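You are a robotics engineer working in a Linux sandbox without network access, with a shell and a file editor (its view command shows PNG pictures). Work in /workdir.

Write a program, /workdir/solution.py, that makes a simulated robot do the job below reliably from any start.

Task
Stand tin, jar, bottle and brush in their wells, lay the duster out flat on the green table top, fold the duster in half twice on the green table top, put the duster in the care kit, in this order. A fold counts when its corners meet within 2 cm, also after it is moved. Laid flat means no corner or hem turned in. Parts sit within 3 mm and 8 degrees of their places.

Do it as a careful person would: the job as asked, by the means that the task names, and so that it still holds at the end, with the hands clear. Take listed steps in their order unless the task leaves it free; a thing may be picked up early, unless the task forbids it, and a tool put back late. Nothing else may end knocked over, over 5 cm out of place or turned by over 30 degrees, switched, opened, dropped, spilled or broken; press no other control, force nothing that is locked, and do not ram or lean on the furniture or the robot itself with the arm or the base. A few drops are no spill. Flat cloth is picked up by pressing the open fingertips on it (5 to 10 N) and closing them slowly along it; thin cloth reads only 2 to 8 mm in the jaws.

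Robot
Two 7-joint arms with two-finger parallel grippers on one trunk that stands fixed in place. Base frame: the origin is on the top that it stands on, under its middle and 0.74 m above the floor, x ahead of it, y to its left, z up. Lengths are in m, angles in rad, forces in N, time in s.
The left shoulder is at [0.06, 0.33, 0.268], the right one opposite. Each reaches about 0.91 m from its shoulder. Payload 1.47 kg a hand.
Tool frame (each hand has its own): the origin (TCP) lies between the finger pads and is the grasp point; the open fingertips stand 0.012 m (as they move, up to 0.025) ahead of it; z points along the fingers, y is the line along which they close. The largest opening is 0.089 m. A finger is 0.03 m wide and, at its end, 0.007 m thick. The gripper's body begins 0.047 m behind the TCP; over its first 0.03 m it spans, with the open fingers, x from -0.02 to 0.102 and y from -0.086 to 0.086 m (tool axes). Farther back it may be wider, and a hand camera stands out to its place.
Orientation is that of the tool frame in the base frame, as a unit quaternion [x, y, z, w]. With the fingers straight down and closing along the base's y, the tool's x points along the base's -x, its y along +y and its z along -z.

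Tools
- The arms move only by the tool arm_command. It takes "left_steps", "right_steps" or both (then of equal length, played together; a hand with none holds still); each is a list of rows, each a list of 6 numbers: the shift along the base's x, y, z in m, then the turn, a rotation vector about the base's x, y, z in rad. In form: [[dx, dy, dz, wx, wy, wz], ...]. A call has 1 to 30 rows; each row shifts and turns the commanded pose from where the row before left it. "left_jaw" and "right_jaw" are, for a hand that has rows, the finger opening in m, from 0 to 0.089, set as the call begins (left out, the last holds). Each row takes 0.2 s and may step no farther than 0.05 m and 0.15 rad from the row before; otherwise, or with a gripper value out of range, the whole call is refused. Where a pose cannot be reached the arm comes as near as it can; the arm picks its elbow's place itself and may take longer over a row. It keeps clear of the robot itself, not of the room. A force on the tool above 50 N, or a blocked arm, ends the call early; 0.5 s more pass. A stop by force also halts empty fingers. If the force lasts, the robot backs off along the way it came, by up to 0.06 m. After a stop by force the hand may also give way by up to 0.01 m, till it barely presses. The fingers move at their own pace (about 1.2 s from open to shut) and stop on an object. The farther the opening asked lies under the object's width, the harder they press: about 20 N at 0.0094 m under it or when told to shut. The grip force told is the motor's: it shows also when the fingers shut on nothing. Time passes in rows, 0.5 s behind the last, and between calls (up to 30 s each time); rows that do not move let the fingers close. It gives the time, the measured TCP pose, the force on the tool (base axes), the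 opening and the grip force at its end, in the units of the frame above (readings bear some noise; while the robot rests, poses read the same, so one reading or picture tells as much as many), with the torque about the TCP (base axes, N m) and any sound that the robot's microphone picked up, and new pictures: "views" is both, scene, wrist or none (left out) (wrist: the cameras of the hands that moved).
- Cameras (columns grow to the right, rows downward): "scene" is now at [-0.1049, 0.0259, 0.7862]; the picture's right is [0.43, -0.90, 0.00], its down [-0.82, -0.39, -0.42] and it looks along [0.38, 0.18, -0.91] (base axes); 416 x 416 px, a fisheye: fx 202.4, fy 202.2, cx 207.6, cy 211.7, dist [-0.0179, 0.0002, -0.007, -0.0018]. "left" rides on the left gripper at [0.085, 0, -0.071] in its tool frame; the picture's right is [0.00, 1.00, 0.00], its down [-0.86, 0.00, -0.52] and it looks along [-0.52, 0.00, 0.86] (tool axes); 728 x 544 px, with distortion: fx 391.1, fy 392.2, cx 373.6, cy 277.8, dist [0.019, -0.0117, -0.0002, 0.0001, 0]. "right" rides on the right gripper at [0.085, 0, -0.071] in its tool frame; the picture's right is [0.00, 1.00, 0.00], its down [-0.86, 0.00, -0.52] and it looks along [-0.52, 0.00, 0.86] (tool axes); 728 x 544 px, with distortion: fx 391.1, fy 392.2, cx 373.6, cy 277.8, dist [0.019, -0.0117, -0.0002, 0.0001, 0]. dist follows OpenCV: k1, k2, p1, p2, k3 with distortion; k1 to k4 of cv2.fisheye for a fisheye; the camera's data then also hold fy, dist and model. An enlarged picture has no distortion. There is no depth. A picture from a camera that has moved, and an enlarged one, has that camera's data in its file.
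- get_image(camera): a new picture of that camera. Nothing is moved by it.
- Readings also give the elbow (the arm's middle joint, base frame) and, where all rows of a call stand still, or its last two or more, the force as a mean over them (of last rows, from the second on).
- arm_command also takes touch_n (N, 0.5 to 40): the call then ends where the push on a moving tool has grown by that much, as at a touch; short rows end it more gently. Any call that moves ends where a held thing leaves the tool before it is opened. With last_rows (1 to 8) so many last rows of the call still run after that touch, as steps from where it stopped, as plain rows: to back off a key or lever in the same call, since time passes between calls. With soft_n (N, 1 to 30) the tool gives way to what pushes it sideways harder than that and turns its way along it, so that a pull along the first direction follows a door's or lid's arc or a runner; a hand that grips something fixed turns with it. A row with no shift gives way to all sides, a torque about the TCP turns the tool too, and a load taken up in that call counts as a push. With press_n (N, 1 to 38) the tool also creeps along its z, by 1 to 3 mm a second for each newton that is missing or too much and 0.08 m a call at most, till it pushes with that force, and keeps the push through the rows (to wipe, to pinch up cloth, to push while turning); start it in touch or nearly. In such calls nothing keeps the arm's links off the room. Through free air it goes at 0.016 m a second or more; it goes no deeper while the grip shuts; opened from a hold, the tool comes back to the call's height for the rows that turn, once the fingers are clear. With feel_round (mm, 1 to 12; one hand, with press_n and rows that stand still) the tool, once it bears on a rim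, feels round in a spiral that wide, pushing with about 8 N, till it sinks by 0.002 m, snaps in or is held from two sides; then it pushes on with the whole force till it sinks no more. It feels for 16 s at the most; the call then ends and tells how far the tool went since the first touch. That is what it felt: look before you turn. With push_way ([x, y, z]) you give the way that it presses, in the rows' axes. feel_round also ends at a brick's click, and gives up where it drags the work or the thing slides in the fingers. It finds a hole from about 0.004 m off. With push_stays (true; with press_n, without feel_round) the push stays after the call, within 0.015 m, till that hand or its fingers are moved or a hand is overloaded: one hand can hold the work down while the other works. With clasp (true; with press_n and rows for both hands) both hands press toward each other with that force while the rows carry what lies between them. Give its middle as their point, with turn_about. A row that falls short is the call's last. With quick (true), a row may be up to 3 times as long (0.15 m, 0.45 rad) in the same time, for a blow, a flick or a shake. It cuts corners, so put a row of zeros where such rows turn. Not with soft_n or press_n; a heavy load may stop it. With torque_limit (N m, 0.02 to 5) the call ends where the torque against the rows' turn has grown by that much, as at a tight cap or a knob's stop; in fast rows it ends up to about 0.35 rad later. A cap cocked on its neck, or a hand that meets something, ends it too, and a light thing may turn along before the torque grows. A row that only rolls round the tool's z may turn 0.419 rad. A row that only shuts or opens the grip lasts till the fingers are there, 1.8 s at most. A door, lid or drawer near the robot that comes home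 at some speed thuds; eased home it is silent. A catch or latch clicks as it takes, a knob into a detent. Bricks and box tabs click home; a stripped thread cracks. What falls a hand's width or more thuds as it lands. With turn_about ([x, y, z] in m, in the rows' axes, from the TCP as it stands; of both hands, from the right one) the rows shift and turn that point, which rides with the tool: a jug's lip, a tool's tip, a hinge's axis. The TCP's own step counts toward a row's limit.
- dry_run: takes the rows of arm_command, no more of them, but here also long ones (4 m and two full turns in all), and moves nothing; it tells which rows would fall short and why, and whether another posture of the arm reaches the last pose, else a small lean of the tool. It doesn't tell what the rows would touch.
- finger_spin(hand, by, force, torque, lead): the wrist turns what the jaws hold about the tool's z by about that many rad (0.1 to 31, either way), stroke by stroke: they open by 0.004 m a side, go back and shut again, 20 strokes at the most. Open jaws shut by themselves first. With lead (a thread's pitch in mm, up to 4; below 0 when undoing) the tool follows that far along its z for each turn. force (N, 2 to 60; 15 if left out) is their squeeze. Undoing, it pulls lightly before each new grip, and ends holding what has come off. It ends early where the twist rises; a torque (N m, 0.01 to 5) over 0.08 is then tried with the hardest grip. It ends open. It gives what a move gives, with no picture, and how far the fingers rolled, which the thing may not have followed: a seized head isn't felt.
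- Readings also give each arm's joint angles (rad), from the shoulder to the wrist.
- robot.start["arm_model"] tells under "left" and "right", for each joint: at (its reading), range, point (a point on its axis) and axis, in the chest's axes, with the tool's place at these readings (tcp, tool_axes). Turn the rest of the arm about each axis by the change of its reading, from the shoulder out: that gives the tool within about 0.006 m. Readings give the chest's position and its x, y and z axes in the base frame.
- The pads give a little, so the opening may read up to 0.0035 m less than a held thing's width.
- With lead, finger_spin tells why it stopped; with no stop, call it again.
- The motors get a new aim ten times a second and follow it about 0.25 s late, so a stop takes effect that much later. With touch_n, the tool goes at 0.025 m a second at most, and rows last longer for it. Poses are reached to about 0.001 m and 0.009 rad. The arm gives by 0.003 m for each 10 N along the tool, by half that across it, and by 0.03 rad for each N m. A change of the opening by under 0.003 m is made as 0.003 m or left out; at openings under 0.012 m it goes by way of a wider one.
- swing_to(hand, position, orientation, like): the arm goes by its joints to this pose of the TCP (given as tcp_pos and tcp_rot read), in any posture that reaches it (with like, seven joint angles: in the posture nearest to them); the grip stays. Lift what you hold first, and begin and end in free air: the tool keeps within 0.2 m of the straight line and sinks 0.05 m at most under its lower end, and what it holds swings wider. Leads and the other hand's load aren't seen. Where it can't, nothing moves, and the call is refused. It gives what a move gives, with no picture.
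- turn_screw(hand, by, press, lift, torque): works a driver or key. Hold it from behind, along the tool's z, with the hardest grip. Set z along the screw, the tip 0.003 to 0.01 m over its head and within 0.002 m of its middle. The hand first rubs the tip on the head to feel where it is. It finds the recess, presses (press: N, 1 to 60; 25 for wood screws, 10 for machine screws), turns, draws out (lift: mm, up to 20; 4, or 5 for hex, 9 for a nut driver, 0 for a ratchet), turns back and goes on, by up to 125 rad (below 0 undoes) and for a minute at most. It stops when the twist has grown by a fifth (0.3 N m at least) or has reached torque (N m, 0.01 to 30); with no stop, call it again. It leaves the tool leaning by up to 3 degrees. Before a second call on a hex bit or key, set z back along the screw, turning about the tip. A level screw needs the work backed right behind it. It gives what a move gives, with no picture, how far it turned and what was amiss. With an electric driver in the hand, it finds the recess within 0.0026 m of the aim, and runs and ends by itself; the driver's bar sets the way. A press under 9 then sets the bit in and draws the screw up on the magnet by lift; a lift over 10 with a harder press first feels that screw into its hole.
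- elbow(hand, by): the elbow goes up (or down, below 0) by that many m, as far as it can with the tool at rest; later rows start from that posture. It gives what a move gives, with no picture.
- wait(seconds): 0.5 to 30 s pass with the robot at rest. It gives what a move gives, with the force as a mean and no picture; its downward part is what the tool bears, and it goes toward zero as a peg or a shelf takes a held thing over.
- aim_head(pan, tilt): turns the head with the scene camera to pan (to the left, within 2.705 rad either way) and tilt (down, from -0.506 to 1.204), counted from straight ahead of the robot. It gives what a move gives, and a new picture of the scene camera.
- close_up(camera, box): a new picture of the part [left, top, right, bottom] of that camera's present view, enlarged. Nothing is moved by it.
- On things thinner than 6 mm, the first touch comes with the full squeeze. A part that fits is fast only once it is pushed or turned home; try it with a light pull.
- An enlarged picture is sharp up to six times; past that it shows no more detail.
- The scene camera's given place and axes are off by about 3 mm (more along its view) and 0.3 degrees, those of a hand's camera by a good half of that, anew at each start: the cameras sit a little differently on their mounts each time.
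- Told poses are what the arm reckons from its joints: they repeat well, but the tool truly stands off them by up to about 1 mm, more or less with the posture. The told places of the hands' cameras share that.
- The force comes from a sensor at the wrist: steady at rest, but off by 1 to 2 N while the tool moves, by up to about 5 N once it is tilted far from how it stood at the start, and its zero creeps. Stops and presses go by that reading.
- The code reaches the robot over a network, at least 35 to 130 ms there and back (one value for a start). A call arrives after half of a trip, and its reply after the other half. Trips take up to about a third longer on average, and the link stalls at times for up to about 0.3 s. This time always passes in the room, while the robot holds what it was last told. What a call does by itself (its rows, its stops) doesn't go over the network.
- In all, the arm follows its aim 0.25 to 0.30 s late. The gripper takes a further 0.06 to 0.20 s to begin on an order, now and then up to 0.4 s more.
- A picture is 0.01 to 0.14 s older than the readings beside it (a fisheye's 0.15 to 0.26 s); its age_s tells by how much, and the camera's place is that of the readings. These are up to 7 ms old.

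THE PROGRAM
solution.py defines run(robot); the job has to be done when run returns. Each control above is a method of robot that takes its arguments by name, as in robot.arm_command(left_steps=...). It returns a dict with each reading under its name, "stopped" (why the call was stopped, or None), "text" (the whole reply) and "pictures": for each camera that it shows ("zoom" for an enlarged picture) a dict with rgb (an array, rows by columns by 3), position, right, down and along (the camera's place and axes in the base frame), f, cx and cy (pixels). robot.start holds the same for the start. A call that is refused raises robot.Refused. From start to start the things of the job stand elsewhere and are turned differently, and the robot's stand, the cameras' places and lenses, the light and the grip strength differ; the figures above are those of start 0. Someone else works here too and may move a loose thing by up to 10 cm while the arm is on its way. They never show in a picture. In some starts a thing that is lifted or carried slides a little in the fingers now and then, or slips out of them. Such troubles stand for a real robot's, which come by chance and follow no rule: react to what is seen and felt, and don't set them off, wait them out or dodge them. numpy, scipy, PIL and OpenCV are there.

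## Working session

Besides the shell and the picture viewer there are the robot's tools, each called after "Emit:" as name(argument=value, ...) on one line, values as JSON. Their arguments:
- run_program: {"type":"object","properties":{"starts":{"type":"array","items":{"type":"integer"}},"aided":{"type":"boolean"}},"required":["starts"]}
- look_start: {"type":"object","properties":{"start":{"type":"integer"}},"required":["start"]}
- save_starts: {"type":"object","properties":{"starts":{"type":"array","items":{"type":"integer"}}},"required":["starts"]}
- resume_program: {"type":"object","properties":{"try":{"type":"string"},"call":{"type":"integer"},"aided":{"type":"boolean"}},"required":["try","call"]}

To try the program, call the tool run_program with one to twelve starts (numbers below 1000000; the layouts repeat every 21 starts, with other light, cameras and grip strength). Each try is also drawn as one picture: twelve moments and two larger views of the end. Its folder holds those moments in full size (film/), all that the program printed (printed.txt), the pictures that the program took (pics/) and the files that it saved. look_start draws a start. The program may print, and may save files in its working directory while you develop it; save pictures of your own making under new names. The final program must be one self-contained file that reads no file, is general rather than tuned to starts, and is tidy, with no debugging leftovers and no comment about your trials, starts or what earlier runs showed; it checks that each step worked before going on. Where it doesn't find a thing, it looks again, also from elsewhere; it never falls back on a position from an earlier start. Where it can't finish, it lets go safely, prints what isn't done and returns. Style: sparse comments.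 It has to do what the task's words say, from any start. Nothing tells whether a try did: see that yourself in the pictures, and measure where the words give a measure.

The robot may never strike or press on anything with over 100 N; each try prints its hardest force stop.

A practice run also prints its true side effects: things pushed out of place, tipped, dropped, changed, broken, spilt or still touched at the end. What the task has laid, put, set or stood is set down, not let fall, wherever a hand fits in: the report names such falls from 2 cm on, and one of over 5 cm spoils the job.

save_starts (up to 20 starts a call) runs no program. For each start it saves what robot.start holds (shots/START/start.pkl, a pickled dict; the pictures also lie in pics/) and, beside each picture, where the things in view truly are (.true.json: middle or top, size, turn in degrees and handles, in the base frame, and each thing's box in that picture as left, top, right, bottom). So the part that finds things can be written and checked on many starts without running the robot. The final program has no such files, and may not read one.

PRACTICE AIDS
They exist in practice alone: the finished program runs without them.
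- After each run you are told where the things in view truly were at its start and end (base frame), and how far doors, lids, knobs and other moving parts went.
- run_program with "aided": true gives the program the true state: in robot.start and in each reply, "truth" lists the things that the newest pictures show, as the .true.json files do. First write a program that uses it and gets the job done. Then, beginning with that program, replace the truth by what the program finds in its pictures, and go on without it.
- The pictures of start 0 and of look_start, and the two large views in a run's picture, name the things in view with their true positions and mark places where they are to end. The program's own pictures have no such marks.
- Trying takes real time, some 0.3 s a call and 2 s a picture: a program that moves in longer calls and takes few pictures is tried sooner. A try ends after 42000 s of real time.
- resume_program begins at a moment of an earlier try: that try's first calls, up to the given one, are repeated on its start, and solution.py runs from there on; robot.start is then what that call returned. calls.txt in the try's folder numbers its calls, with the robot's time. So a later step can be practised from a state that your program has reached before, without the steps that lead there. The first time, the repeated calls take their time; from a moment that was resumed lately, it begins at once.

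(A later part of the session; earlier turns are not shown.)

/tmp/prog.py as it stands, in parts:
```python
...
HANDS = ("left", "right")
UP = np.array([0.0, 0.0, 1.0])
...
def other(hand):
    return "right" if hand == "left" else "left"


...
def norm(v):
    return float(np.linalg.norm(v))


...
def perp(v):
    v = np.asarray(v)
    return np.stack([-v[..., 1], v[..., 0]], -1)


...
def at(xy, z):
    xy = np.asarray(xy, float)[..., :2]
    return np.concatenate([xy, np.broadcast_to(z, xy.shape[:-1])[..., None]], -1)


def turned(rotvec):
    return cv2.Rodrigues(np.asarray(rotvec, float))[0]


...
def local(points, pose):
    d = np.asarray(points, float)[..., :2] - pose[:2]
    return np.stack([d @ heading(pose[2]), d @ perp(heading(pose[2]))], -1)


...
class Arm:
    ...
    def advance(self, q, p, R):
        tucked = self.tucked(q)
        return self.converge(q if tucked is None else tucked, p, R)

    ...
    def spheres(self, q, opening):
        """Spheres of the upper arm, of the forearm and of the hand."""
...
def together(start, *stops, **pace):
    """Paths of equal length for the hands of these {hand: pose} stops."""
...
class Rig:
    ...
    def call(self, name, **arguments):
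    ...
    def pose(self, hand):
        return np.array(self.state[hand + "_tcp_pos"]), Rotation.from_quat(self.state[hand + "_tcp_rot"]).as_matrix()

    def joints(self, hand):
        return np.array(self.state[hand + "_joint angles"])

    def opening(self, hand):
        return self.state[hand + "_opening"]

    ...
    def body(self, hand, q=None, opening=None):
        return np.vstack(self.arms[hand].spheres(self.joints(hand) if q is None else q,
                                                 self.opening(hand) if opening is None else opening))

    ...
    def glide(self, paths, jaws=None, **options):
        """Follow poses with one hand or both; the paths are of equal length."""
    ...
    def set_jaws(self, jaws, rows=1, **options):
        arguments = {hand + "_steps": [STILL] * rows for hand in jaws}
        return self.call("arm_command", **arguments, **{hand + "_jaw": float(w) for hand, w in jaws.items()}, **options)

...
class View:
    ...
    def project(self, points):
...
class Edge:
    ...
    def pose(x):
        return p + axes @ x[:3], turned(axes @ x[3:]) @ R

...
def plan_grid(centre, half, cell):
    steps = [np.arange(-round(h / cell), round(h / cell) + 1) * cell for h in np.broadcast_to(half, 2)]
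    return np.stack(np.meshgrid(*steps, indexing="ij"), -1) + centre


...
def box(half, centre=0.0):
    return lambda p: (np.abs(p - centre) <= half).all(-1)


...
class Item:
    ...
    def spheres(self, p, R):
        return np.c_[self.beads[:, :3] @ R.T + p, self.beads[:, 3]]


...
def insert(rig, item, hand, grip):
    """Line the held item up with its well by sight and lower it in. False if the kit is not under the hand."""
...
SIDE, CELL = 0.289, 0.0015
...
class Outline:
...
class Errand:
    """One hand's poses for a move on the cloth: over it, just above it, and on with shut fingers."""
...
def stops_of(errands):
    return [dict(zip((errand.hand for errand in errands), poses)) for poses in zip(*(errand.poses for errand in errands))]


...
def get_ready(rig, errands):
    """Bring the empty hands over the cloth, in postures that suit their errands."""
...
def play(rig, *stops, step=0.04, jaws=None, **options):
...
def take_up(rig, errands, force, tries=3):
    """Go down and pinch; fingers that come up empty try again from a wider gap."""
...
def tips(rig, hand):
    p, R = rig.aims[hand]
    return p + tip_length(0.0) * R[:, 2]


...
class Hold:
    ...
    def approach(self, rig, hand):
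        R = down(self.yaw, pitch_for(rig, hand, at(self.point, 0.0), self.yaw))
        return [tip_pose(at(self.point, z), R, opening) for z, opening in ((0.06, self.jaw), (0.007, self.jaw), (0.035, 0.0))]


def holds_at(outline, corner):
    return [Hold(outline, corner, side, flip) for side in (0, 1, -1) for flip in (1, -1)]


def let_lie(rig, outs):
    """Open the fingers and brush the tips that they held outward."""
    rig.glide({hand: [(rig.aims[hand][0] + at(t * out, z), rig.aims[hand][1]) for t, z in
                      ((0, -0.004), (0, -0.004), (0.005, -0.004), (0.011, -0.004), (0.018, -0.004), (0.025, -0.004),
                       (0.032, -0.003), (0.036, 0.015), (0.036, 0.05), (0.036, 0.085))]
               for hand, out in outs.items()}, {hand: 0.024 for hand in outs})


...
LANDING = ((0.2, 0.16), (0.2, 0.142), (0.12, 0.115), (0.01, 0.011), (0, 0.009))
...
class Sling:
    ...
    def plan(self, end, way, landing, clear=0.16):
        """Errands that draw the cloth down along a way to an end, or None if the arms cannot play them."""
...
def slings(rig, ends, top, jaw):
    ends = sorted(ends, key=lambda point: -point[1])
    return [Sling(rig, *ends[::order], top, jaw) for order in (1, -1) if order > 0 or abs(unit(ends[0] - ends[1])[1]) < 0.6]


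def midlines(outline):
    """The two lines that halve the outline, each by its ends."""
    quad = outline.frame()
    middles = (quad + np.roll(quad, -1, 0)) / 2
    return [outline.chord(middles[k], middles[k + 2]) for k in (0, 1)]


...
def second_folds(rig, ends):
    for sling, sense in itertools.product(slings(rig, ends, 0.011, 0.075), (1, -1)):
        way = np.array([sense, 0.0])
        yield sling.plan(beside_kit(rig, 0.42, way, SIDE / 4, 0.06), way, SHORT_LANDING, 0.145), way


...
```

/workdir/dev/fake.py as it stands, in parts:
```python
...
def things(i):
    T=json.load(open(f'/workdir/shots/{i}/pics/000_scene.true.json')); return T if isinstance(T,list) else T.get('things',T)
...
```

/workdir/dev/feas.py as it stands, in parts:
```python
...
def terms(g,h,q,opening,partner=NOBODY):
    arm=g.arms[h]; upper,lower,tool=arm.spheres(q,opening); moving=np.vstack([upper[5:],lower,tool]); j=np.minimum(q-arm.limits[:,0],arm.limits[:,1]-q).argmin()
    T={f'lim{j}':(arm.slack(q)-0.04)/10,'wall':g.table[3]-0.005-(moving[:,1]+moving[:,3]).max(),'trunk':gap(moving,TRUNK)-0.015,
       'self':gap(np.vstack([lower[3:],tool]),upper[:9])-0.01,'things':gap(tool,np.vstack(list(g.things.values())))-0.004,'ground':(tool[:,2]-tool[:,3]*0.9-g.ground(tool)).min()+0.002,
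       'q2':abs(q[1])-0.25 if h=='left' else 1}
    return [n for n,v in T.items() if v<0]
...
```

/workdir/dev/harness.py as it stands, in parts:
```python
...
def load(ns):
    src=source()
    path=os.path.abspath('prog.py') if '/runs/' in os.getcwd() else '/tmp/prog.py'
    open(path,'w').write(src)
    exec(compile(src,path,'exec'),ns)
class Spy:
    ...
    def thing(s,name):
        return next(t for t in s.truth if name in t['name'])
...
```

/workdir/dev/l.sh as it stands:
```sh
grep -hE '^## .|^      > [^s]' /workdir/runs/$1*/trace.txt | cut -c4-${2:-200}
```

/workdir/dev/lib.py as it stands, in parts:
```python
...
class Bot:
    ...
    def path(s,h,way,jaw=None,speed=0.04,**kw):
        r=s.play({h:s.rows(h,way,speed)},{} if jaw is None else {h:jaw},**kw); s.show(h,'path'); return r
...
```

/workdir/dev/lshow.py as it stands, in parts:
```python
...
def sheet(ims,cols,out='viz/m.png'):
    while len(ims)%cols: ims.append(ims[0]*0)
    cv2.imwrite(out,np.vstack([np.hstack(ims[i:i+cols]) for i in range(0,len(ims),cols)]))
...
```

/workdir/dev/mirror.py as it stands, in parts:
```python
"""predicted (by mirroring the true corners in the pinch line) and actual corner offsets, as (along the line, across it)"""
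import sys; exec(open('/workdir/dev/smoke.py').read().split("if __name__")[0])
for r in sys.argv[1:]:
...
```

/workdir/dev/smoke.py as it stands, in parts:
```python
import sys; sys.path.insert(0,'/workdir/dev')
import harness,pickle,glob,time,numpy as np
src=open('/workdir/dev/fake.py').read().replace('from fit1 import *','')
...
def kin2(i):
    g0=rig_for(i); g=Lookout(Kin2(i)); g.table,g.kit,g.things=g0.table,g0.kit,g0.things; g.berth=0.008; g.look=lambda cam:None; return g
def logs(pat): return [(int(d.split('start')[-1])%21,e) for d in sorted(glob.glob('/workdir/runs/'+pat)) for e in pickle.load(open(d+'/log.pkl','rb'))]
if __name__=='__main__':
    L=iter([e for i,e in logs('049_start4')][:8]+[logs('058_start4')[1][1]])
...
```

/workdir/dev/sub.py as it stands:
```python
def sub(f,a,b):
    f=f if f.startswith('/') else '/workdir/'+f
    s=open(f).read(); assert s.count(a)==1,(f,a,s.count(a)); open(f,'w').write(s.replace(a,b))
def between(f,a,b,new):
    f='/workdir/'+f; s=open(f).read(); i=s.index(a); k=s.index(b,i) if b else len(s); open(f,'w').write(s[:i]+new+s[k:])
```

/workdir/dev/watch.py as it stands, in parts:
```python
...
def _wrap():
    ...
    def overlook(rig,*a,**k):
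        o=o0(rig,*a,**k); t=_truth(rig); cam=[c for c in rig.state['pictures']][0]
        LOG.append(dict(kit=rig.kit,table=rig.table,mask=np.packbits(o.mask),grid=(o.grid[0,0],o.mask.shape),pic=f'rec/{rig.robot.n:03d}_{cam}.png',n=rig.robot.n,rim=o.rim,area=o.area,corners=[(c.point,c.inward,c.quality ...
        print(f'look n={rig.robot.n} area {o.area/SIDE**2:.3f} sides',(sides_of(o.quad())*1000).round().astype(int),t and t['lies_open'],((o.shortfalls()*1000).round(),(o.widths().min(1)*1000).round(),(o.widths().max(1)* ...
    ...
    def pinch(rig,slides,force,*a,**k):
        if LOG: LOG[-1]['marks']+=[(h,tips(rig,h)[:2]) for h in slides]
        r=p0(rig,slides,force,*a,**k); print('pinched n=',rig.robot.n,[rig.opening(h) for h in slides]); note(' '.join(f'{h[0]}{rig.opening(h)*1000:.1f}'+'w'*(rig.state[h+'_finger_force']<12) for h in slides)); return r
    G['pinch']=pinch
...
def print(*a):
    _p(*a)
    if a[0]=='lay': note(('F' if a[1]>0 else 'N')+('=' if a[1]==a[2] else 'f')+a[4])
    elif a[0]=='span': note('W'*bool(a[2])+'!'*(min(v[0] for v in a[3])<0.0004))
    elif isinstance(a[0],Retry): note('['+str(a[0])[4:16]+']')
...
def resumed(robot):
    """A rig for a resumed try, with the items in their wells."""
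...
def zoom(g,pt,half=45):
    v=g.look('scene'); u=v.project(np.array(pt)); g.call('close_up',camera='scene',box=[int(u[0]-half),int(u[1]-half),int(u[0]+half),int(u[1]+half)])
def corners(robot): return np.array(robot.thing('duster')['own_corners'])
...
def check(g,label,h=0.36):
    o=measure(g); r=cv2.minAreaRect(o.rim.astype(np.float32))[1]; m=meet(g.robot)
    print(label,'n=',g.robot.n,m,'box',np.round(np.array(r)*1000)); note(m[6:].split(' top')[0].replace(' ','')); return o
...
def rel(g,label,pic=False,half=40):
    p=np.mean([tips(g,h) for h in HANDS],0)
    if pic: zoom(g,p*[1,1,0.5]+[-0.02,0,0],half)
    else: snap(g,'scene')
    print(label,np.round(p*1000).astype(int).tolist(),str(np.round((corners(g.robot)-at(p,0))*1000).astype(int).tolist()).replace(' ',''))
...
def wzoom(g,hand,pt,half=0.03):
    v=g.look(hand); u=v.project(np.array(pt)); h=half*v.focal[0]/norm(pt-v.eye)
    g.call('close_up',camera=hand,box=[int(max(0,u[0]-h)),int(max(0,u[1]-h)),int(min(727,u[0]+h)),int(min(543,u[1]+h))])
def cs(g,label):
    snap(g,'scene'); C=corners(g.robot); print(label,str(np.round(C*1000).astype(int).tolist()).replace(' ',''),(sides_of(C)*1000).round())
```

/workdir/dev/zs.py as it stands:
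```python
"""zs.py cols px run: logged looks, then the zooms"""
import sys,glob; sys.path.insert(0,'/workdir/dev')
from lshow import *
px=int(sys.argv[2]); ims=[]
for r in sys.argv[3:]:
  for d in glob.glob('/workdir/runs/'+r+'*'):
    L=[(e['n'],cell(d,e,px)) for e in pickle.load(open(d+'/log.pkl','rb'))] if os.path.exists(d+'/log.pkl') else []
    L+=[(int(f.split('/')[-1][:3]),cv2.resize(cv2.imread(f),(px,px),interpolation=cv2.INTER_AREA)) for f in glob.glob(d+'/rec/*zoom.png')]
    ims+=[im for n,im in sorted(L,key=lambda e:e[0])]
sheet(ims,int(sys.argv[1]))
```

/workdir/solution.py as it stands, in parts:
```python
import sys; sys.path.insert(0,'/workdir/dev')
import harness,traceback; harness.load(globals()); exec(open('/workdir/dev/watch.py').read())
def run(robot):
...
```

View /workdir/viz/m.png

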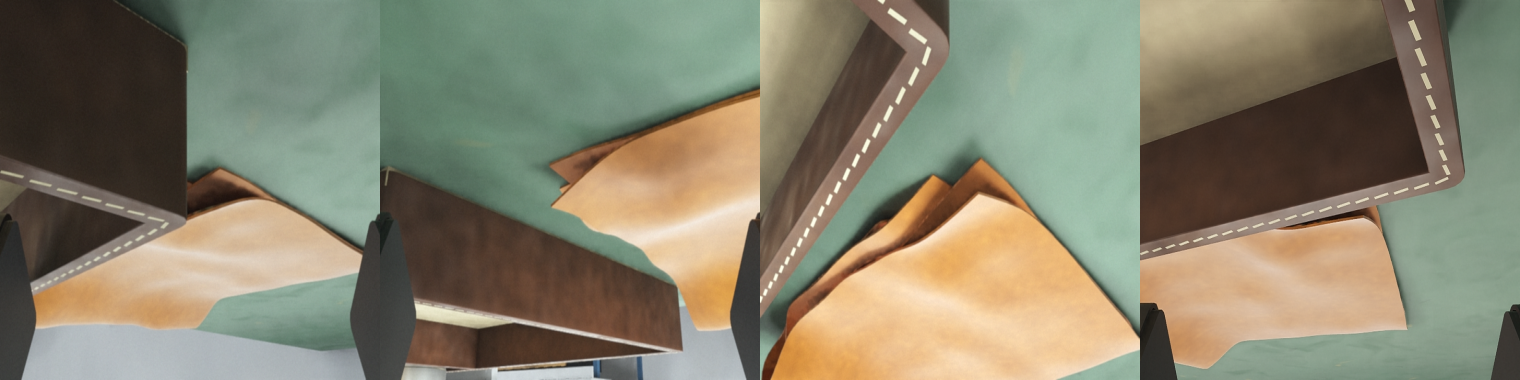

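```bash
cd /workdir && cat >> dev/watch.py <<'EOF'
def pair_stops(g,way,path):
    """rigid pair from where it is: (centre xy, z, roll)"""
    mid=np.mean([tips(g,h) for h in HANDS],0); base=g.__dict__.setdefault('base',None) or {h:(g.aims[h][0]-mid,g.aims[h][1]) for h in HANDS}; g.base=base
    S=[]
    for xy,z,roll in path:
        T=turned(at(roll*perp(way),0.0)); S.append({h:(at(np.array(xy),z)+T@base[h][0],T@base[h][1]) for h in HANDS})
    return S
def withdraw(g,jaw=0.02):
    g.glide({h:[(g.aims[h][0]-d*g.aims[h][1][:,2]+z*UP,g.aims[h][1]) for d,z in ((0,0),(0,0),(0.01,0),(0.02,0),(0.035,0),(0.06,0.01),(0.08,0.03))] for h in HANDS},{h:jaw for h in HANDS})
def wipe_in(g,y,roll=0.55,top=0.17):
    X=g.table[1]; way=np.array([-1.,0]); g.base=None
    S=pair_stops(g,way,[((X+0.015,y),top,roll),((X+0.01,y),0.06,roll),((X-0.05,y),0.03,roll),((X-0.17,y),0.016,roll),((X-0.19,y),0.012,roll)])
    play(g,*S[:2],step=0.02); rel(g,'beyond'); play(g,*S[2:],step=0.02); rel(g,'landed'); withdraw(g); g.cloth=np.array([[X-0.13,y]])
EOF
cat > dev/x3.py <<'EOF'
import sys; sys.path.insert(0,'/workdir/dev')
import harness,traceback; harness.load(globals()); exec(open('/workdir/dev/watch.py').read())
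def run(robot):
    robot,g=resumed(robot); g.berth=0.008; g.mounts['left']=np.array([-1.5,-0.1,-0.2,-0.7,0.1,0.1])/1000
    try:
        rel(g,'hang'); wipe_in(g,0.12,top=0.15); check(g,'F2'); cs(g,'end')
    except Exception: print('CRASH',traceback.format_exc()[-400:].replace('\n',' '))
EOF
cp dev/x3.py solution.py; python - <<'EOF'
exec(open('/workdir/dev/smoke.py').read().split("if __name__")[0])
import os; os.chdir('/tmp'); src=open('/workdir/dev/watch.py').read(); exec(src[src.index('def pair_stops'):]); rel=lambda *a:None
def rect(c,yaw,half):
    G=plan_grid(c,0.25,CELL); return Outline(G,box(half)(local(G,np.r_[c,yaw])))
g=kin2(5); o=rect(np.array([0.422,0.23]),2.59,np.array([0.073,0.145]))
E,w=next((e,w) for e,w in second_folds(g,min(midlines(o),key=lambda e:norm(e[0]-e[1]))) if e); get_ready(g,E); play(g,*stops_of(E)[2:-5]); wipe_in(g,0.12,top=0.15); print([g.pose(h)[0] for h in HANDS])
EOF
```

```text
Traceback (most recent call last):
  File "<stdin>", line 6, in <module>
  File "<string>", line 13, in wipe_in
  File "/tmp/prog.py", line 1479, in play
    raise Retry("the arms cannot make that move")
Retry: the arms cannot make that move
```

```bash
cd /workdir && cat >> dev/smoke.py <<'EOF'
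EOF
python - <<'EOF'
exec(open('/workdir/dev/sub.py').read())
sub('dev/smoke.py',"if __name__=='__main__':","""def terms(g,hand,q,opening,partner):
    arm=g.arms[hand]; upper,lower,tool=arm.spheres(q,opening); moving=np.vstack([upper[5:],lower,tool]); things=list(g.things.values())
    T=dict(wall=g.table[3]-0.005-(moving[:,1]+moving[:,3]).max(),trunk=gap(moving,TRUNK)-0.015,utrunk=gap(upper[5:],TRUNK)-0.032,partner=gap(moving,partner)-0.01,
      tool_arm=gap(tool,partner[:ARM_BEADS])-0.035,arm_tool=gap(moving[:-len(tool)],partner[ARM_BEADS:])-0.035,self=gap(np.vstack([lower[3:],tool]),upper[:9])-0.01,
      slack=(arm.slack(q)-0.04)/10,far=g.table[1]+0.12-(tool[:,0]+tool[:,3]).max(),things=gap(tool,np.vstack(things))-0.004 if things else 1,
      ground=(tool[:,2]-tool[:,3]*0.9-g.ground(tool)).min()+0.002,low=(lower[:,2]-lower[:,3]).min()-0.05)
    k=min(T,key=T.get); return k,round(float(T[k]),3)
def why(g,stops,q=None,opening=0.01,start=None):
    q=dict(q or {h:g.joints(h) for h in HANDS}); paths=together(start or {h:g.aims[h] for h in stops[0]},*stops); worst=(1,)
    for n,poses in enumerate(zip(*paths.values())):
        for h,pose in zip(paths,poses):
            q[h]=g.arms[h].advance(q[h],*pose)
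            if q[h] is None: return ('unreachable',h,n,pose[0].round(3),worst)
        for h in paths:
            k,v=terms(g,h,q[h],opening,g.body(other(h),q[other(h)],opening)); worst=min(worst,(v,k,h,n,tuple(paths[h][n][0].round(3).tolist()),q[h].round(1).tolist() if k=='slack' else ''))
    return worst
def rect(c,yaw,half):
    G=plan_grid(c,0.25,CELL); return Outline(G,box(half)(local(G,np.r_[c,yaw])))
if __name__=='__main__':""")
EOF
python - <<'EOF'
exec(open('/workdir/dev/smoke.py').read().split("if __name__")[0])
import os; os.chdir('/tmp'); src=open('/workdir/dev/watch.py').read(); exec(src[src.index('def pair_stops'):]); rel=lambda *a:None
g=kin2(5); o=rect(np.array([0.422,0.23]),2.59,np.array([0.073,0.145]))
E,w=next((e,w) for e,w in second_folds(g,min(midlines(o),key=lambda e:norm(e[0]-e[1]))) if e); get_ready(g,E); play(g,*stops_of(E)[2:-5])
print([g.pose(h)[0] for h in HANDS]); X=g.table[1]
for y in (0.12,0.06):
  for roll in (0.3,0.45,0.6):
    g.base=None; S=pair_stops(g,np.array([-1.,0]),[((X+0.015,y),0.15,roll),((X+0.01,y),0.06,roll),((X-0.05,y),0.03,roll),((X-0.17,y),0.016,roll),((X-0.19,y),0.012,roll)])
    print(y,roll,why(g,S))
EOF
```

```text
[array([0.2998, 0.1523, 0.1713]), array([0.3   , 0.0403, 0.17  ])]
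0.12 0.3 (-0.003, 'slack', 'right', 17, (0.398, 0.065, 0.034), [0.8, 0.4, 0.1, 2.2, -0.7, 0.4, 3.0])
0.12 0.45 (-0.04, 'slack', 'right', 17, (0.395, 0.065, 0.033), [0.9, 0.4, -0.0, 2.2, -1.0, 0.4, 3.4])
0.12 0.6 (-0.075, 'slack', 'right', 17, (0.392, 0.065, 0.031), [1.0, 0.4, -0.0, 2.2, -1.4, 0.4, 3.8])
0.06 0.3 (-0.02, 'ground', 'right', 17, (0.398, 0.005, 0.034), '')
0.06 0.45 (-0.046, 'slack', 'right', 17, (0.395, 0.005, 0.033), [0.9, 0.3, -0.1, 2.4, -1.2, 0.3, 3.5])
0.06 0.6 (-0.086, 'slack', 'right', 17, (0.392, 0.005, 0.031), [0.9, 0.3, -0.0, 2.4, -1.6, 0.4, 3.9])
```

```bash
cd /workdir && cat > dev/x3.py <<'EOF'
import sys; sys.path.insert(0,'/workdir/dev')
import harness,traceback; harness.load(globals()); exec(open('/workdir/dev/watch.py').read())
def run(robot):
    robot,g=resumed(robot); g.berth=0.008; g.mounts['left']=np.array([-1.5,-0.1,-0.2,-0.7,0.1,0.1])/1000
    X=g.table[1]; y=0.12; N=np.array([-1.,0]); g.base=None
    def go(label,path):
        S=pair_stops(g,N,[((x,y),z,r) for x,z,r in path]); play(g,*S,step=0.02); rel(g,label)
    try:
        rel(g,'hang')
        for r in (0.3,0.0):
            go('beyond',[(X+0.01,0.15,0.3),(X+0.01,0.06,0.3)]); go(f'wiped{r}',[(X-0.05,0.03,0.3),(X-0.15,0.014,r),(X-0.17,0.011,r)])
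            go('hang',[(X-0.15,0.06,0.2),(X-0.1,0.15,0.2)])
        go('hang',[(0.58,0.145,0.3)]); go('near',[(0.58,0.125,0.3),(0.5,0.098,0.3),(0.42,0.013,0.3),(0.41,0.011,0.3)]); go('hang',[(0.43,0.06,0.1),(0.45,0.145,0),(0.3,0.145,0)])
        go('far',[(0.3,0.125,0),(0.38,0.098,0),(0.47,0.013,0),(0.48,0.011,0)]); go('dragged',[(0.53,0.011,0)]); go('hang',[(0.5,0.06,0),(0.47,0.145,0.1)])
        go('beyond',[(X+0.01,0.15,0.3),(X+0.01,0.06,0.3)]); go('wiped',[(X-0.05,0.03,0.3),(X-0.15,0.014,0.3),(X-0.17,0.011,0.3)])
        withdraw(g); g.cloth=np.array([[X-0.1,y]]); check(g,'F2'); cs(g,'end')
    except Exception: print('CRASH',traceback.format_exc()[-400:].replace('\n',' '))
EOF
cp dev/x3.py solution.py
```

```text
(no output)
```

Emit:
resume_program(try="074_start5", call=219, aided=true)

```text
start 5: the program ran to its end; ended at 468 s after 42 calls; force stops 0; side effects: none; picture: runs/081_start5/film.png
truly, at the start (base frame, m): care kit middle [0.451, -0.152, 0.015], turned 96.0 degrees; horsehair brush middle [0.203, -0.195, 0.018], turned -158.0 degrees; balm tin middle [0.214, 0.024, 0.014], turned 112.0 degrees; wax jar middle [0.287, -0.357, 0.021], turned 123.0 degrees; lotion bottle middle [0.178, -0.054, 0.042], turned 41.0 degrees; duster middle [0.343, 0.28, 0.02], its own corners [[0.384, 0.165, 0.001], [0.379, 0.273, 0.003], [0.252, 0.386, 0.001], [0.374, 0.253, 0.051]], 19% lying open; green table top top [0.25, 0.062, 0.0], turned 0.0 degrees; care kit top [0.446, -0.101, 0.005], turned 96.0 degrees
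truly, at the end (base frame, m): care kit middle [0.451, -0.151, 0.015], turned 96.0 degrees; horsehair brush middle [0.46, -0.249, 0.03], turned -174.0 degrees; balm tin middle [0.522, -0.231, 0.026], turned 52.0 degrees; wax jar middle [0.395, -0.234, 0.033], turned 135.0 degrees; lotion bottle middle [0.398, -0.28, 0.054], turned 70.0 degrees; duster middle [0.462, 0.117, 0.008], its own corners [[0.532, 0.048, 0.001], [0.487, 0.045, 0.001], [0.479, 0.046, 0.001], [0.528, 0.061, 0.002]], 24% lying open; green table top top [0.25, 0.062, 0.0], turned 0.0 degrees; care kit top [0.446, -0.101, 0.005], turned 96.0 degrees
```

```bash
cd /workdir && dev/l.sh 081
```

```text
hang [299, 99, 143] [[7,-71,29],[6,-62,23],[-15,-67,27],[8,-56,36]]
beyond [605, 120, 60] [[1,-68,-56],[5,-61,-7],[-20,-70,1],[4,-48,-49]]
wiped0.3 [425, 120, 11] [[112,-72,1],[99,-73,1],[82,-77,1],[110,-67,2]]
hang [495, 120, 150] [[-3,-70,33],[-4,-68,31],[-13,-66,35],[-2,-52,40]]
beyond [605, 120, 60] [[-1,-68,-57],[2,-50,-41],[-6,-67,1],[5,-50,-49]]
wiped0.0 [425, 120, 11] [[106,-76,1],[91,-60,1],[67,-71,1],[103,-71,2]]
hang [495, 120, 150] [[-8,-69,35],[-10,-67,30],[-20,-67,35],[-4,-48,41]]
hang [580, 120, 145] [[-6,-70,28],[-8,-68,24],[-17,-68,29],[-2,-50,35]]
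near [410, 120, 11] [[113,-70,2],[118,-65,1],[107,-69,1],[112,-57,3]]
hang [300, 120, 145] [[13,-68,28],[9,-68,24],[0,-68,27],[9,-49,36]]
far [480, 120, 11] [[-106,-70,7],[-115,-70,9],[-115,-69,13],[-81,-51,6]]
dragged [530, 120, 11] [[-106,-70,7],[-114,-70,9],[-115,-69,13],[-81,-51,6]]
hang [470, 120, 145] [[-15,-67,28],[-18,-68,24],[-20,-69,28],[-2,-49,41]]
beyond [605, 120, 60] [[-8,-66,-58],[-10,-70,1],[-20,-71,1],[1,-48,-43]]
wiped [425, 120, 11] [[106,-73,1],[62,-75,1],[54,-74,1],[101,-60,2]]
look n=39 area 0.259 sides [144 146 133 139] 0.24 
look n=41 area 0.260 sides [143 146 132 140] 0.24 
F2 n= 41 pairs [14, 8] all 53 top 0.023 box [148. 154.]
end [[532,48,1],[487,45,1],[479,46,1],[528,61,2]] [45.  8. 51. 14.]
```

```bash
cd /workdir && cat > dev/x3.py <<'EOF'
import sys; sys.path.insert(0,'/workdir/dev')
import harness,traceback; harness.load(globals()); exec(open('/workdir/dev/watch.py').read())
def run(robot):
    robot,g=resumed(robot); g.berth=0.008; g.mounts['left']=np.array([-1.5,-0.1,-0.2,-0.7,0.1,0.1])/1000
    try:
        o=overlook(g); c=min(o.corners,key=lambda c:norm(c.point-corners(robot)[1,:2])); cs(g,'start')
        for hand,hold in itertools.product(HANDS,holds_at(o,c)):
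            P=hold.approach(g,hand); P+=[(P[-1][0]-0.027*UP,P[-1][1])]; E=[Errand(g,hand,P,hold.jaw)]
            if get_ready(g,E): break
        print(hand,hold.side); S=stops_of(E); take_up(g,E,6); cs(g,'pinched'); play(g,S[3]); g.call('wait',seconds=20); wzoom(g,hand,tips(g,hand),0.04); play(g,S[4]); let_lie(g,{hand:hold.out}); cs(g,'released')
        o=overlook(g); ends=min(midlines(o),key=lambda e:abs(e[0,0]-e[1,0])); way=np.array([1.,0])
        E=slings(g,ends,0.008,0.04)[0].plan(np.array([0.48,0.19]),way,LANDING); assert get_ready(g,E)
        take_up(g,E,5); S=stops_of(E); play(g,*S[3:-5],step=0.02); rel(g,'hang')
        C=corners(robot); zoom(g,(C[1]+C[2])/2+0.02*UP,22); wzoom(g,'right',(C[1]+C[2])/2,0.06); wzoom(g,'left',(C[0]+C[3])/2,0.06)
    except Exception: print('CRASH',traceback.format_exc()[-400:].replace('\n',' '))
EOF
cp dev/x3.py solution.py
```

```text
(no output)
```

Emit:
resume_program(try="061_start5", call=172, aided=true)

```text
start 5: the program ran to its end; ended at 373 s after 37 calls; force stops 0; side effects: care cloth is still touched; picture: runs/082_start5/film.png
truly, at the start (base frame, m): care kit middle [0.451, -0.152, 0.015], turned 96.0 degrees; horsehair brush middle [0.203, -0.195, 0.018], turned -158.0 degrees; balm tin middle [0.214, 0.024, 0.014], turned 112.0 degrees; wax jar middle [0.287, -0.357, 0.021], turned 123.0 degrees; lotion bottle middle [0.178, -0.054, 0.042], turned 41.0 degrees; duster middle [0.343, 0.28, 0.02], its own corners [[0.384, 0.165, 0.001], [0.379, 0.273, 0.003], [0.252, 0.386, 0.001], [0.374, 0.253, 0.051]], 19% lying open; green table top top [0.25, 0.062, 0.0], turned 0.0 degrees; care kit top [0.446, -0.101, 0.005], turned 96.0 degrees
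truly, at the end (base frame, m): care kit middle [0.451, -0.151, 0.015], turned 96.0 degrees; horsehair brush middle [0.46, -0.249, 0.03], turned -174.0 degrees; balm tin middle [0.522, -0.231, 0.026], turned 52.0 degrees; wax jar middle [0.395, -0.234, 0.033], turned 135.0 degrees; lotion bottle middle [0.398, -0.28, 0.054], turned 70.0 degrees; duster middle [0.279, 0.189, 0.093], its own corners [[0.265, 0.329, 0.031], [0.275, 0.048, 0.026], [0.277, 0.044, 0.024], [0.269, 0.325, 0.035]], 9% lying open; green table top top [0.25, 0.062, 0.0], turned 0.0 degrees; care kit top [0.446, -0.101, 0.005], turned 96.0 degrees
```

```bash
cd /workdir && dev/l.sh 082; python dev/zs.py 6 260 082
```

```text
look n=2 area 1.036 sides [284 294 287 283] 0.98 (array([9., 2., 0., 7.]), array([292., 292.]), array([296., 296.]))
start [[233,341,4],[204,58,1],[498,34,9],[518,319,1]] [284. 295. 286. 286.]
left 0
pinched n= 10 [0.0022]
pinched [[224,332,4],[214,65,0],[485,21,9],[506,307,1]] [267. 275. 287. 283.]
released [[216,326,4],[184,44,1],[473,11,10],[498,297,1]] [284. 291. 287. 284.]
look n=20 area 1.038 sides [279 284 290 281] 0.99 (array([ 8., 16., -1.,  7.]), array([291., 294.]), array([296., 297.]))
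pinched n= 29 [0.0022, 0.0022]
hang [279, 189, 159] [[-10,140,30],[3,-141,26],[5,-145,24],[-5,136,35]]
```

View /workdir/viz/m.png

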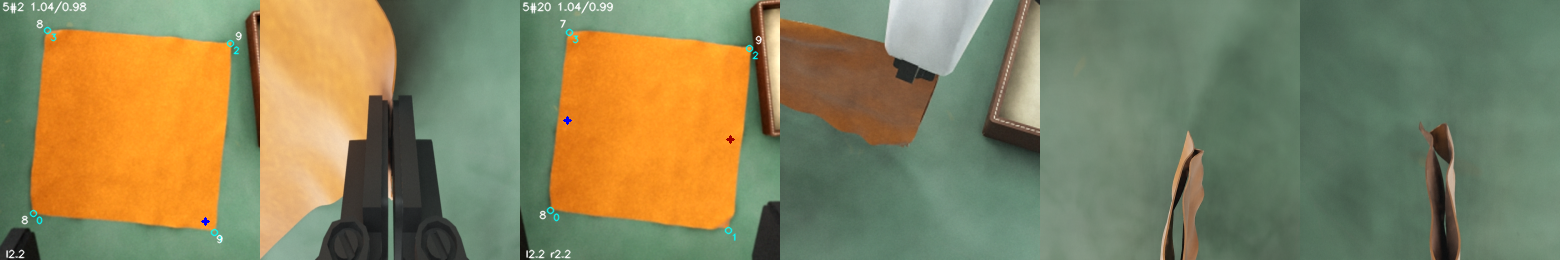

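```bash
cd /workdir && python - <<'EOF'
import sys; sys.path.insert(0,'dev')
from lshow import *
ims=[]
for d,i in (('runs/082_start5',0),('runs/082_start5',1),('runs/073_start4',1)):
    e=pickle.load(open(d+'/log.pkl','rb'))[i]; p,st,tag=harness.rec(d+'/'+e['pic']); v=View(p,np.array([-1.5,-0.1,-0.2,-0.7,0.1,0.1] if '082' in d else [2.8,2.4,-0.9,0.5,0.5,0])/1000)
    C=np.array(e['truth']['own_corners']); u=v.project(C[1]); x,y=int(u[0])-35,int(u[1])-45
    im=cv2.resize(p['rgb'][y:y+70,x:x+70,::-1],None,fx=5,fy=5,interpolation=cv2.INTER_CUBIC); cv2.circle(im,(int((u[0]-x+0.5)*5),int((u[1]-y+0.5)*5)),5,(255,255,0),1); ims.append(im)
import glob
ims.append(cv2.resize(cv2.imread(sorted(glob.glob('runs/082_start5/rec/*zoom.png'))[1])[150:330,150:330],(350,350)))
sheet(ims,4)
EOF
```

```text
(no output)
```

View /workdir/viz/m.png

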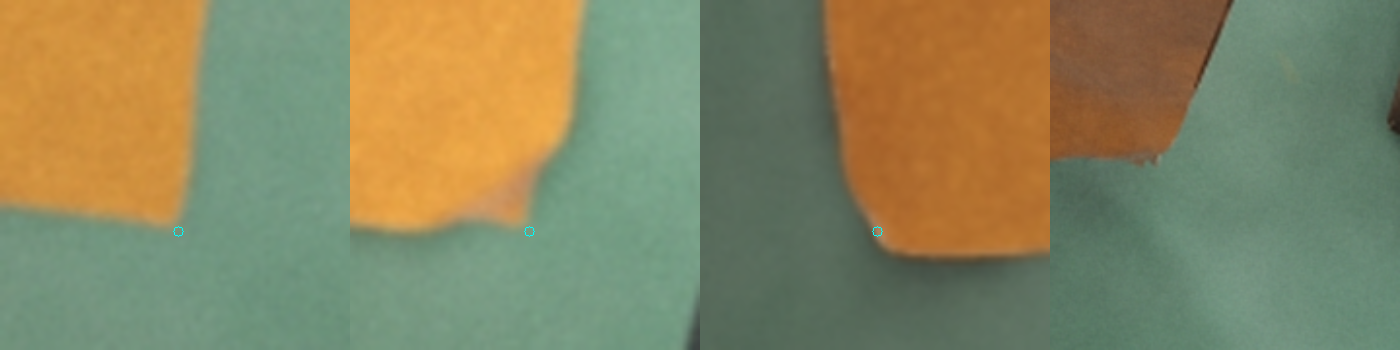

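```bash
cd /workdir && cat > dev/x3.py <<'EOF'
import sys; sys.path.insert(0,'/workdir/dev')
import harness,traceback; harness.load(globals()); exec(open('/workdir/dev/watch.py').read())
def run(robot):
    robot,g=resumed(robot); g.berth=0.008; g.mounts['left']=np.array([-1.5,-0.1,-0.2,-0.7,0.1,0.1])/1000
    y=0.11; N=np.array([-1.,0]); g.base=None
    def go(label,path,step=0.02):
        S=pair_stops(g,N,[((x,y),z,0) for x,z in path]); play(g,*S,step=step)
        if label: rel(g,label); print('    ',[g.opening(h) for h in HANDS],robot.thing('duster')['top_z'])
    try:
        for k in range(3):
            go('hang',[(0.43,0.145),(0.58,0.145)]); go('landed',[(0.58,0.125),(0.5,0.098),(0.41,0.013),(0.40,0.011)])
            g.set_jaws({h:0.035 for h in HANDS}); go('free',[(0.40,0.06)],0.012); wzoom(g,'right',np.array([0.40,y,0.01]),0.05)
            if k==2: break
            g.set_jaws({h:0.044 for h in HANDS}); go('',[(0.396,0.03),(0.396,0.005)],0.01)
            g.set_jaws({h:0.006 for h in HANDS},3); g.set_jaws({h:0.0 for h in HANDS},3); go('gripped',[(0.396,0.0051)]); print([g.state[h+'_finger_force'] for h in HANDS])
            go('',[(0.40,0.04)])
        g.cloth=np.array([[0.46,y]]); check(g,'F2')
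    except Exception: print('CRASH',traceback.format_exc()[-400:].replace('\n',' '))
EOF
cp dev/x3.py solution.py
```

```text
(no output)
```

Emit:
resume_program(try="074_start5", call=219, aided=true)

```text
start 5: the program ran to its end; ended at 472 s after 46 calls; force stops 0; side effects: none; picture: runs/083_start5/film.png
truly, at the start (base frame, m): care kit middle [0.451, -0.152, 0.015], turned 96.0 degrees; horsehair brush middle [0.203, -0.195, 0.018], turned -158.0 degrees; balm tin middle [0.214, 0.024, 0.014], turned 112.0 degrees; wax jar middle [0.287, -0.357, 0.021], turned 123.0 degrees; lotion bottle middle [0.178, -0.054, 0.042], turned 41.0 degrees; duster middle [0.343, 0.28, 0.02], its own corners [[0.384, 0.165, 0.001], [0.379, 0.273, 0.003], [0.252, 0.386, 0.001], [0.374, 0.253, 0.051]], 19% lying open; green table top top [0.25, 0.062, 0.0], turned 0.0 degrees; care kit top [0.446, -0.101, 0.005], turned 96.0 degrees
truly, at the end (base frame, m): care kit middle [0.451, -0.151, 0.015], turned 96.0 degrees; horsehair brush middle [0.46, -0.249, 0.03], turned -174.0 degrees; balm tin middle [0.522, -0.231, 0.026], turned 52.0 degrees; wax jar middle [0.395, -0.234, 0.033], turned 135.0 degrees; lotion bottle middle [0.398, -0.28, 0.054], turned 70.0 degrees; duster middle [0.45, 0.09, 0.007], its own corners [[0.482, 0.006, 0.029], [0.499, 0.017, 0.007], [0.499, 0.039, 0.001], [0.486, 0.05, 0.011]], 26% lying open; green table top top [0.25, 0.062, 0.0], turned 0.0 degrees; care kit top [0.446, -0.101, 0.005], turned 96.0 degrees
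```

```bash
cd /workdir && dev/l.sh 083; python dev/zs.py 4 280 083
```

```text
hang [580, 110, 145] [[5,-71,32],[3,-62,25],[-18,-67,29],[7,-56,38]]
     [0.0029, 0.0036] 0.175
landed [400, 110, 11] [[111,-70,2],[111,-65,1],[103,-70,1],[107,-56,3]]
     [0.0032, 0.0036] 0.042
free [400, 110, 60] [[112,-70,2],[113,-65,1],[104,-70,1],[108,-55,3]]
     [0.0353, 0.0346] 0.018
gripped [396, 110, 5] [[98,-93,1],[111,-83,1],[103,-86,1],[93,-81,4]]
     [0.0, 0.0058] 0.024
[18.3, 4.0]
hang [580, 110, 145] [[-21,-107,51],[-8,-93,32],[-24,-82,30],[16,-62,50]]
     [0.0, 0.0058] 0.157
landed [400, 110, 11] [[87,-104,32],[100,-101,7],[101,-79,1],[92,-66,7]]
     [0.0, 0.0058] 0.032
free [400, 110, 60] [[87,-104,32],[101,-101,8],[102,-79,1],[93,-65,6]]
     [0.0349, 0.0346] 0.032
gripped [396, 110, 5] [[77,-105,26],[94,-95,4],[93,-71,1],[80,-59,7]]
     [0.0, 0.0115] 0.032
[22.4, 16.9]
hang [580, 110, 145] [[9,-118,61],[-9,-92,39],[-26,-71,36],[12,-59,58]]
     [0.0, 0.0115] 0.161
landed [400, 110, 11] [[81,-104,30],[98,-93,7],[99,-71,1],[86,-60,11]]
     [0.0, 0.0115] 0.039
free [400, 110, 60] [[82,-104,29],[99,-93,7],[99,-71,1],[86,-60,11]]
     [0.0349, 0.0349] 0.039
look n=46 area 0.271 sides [146 129 120 153] 0.26 
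F2 n= 46 pairs [30, 20] all 48 top 0.039 box [162. 155.]
```

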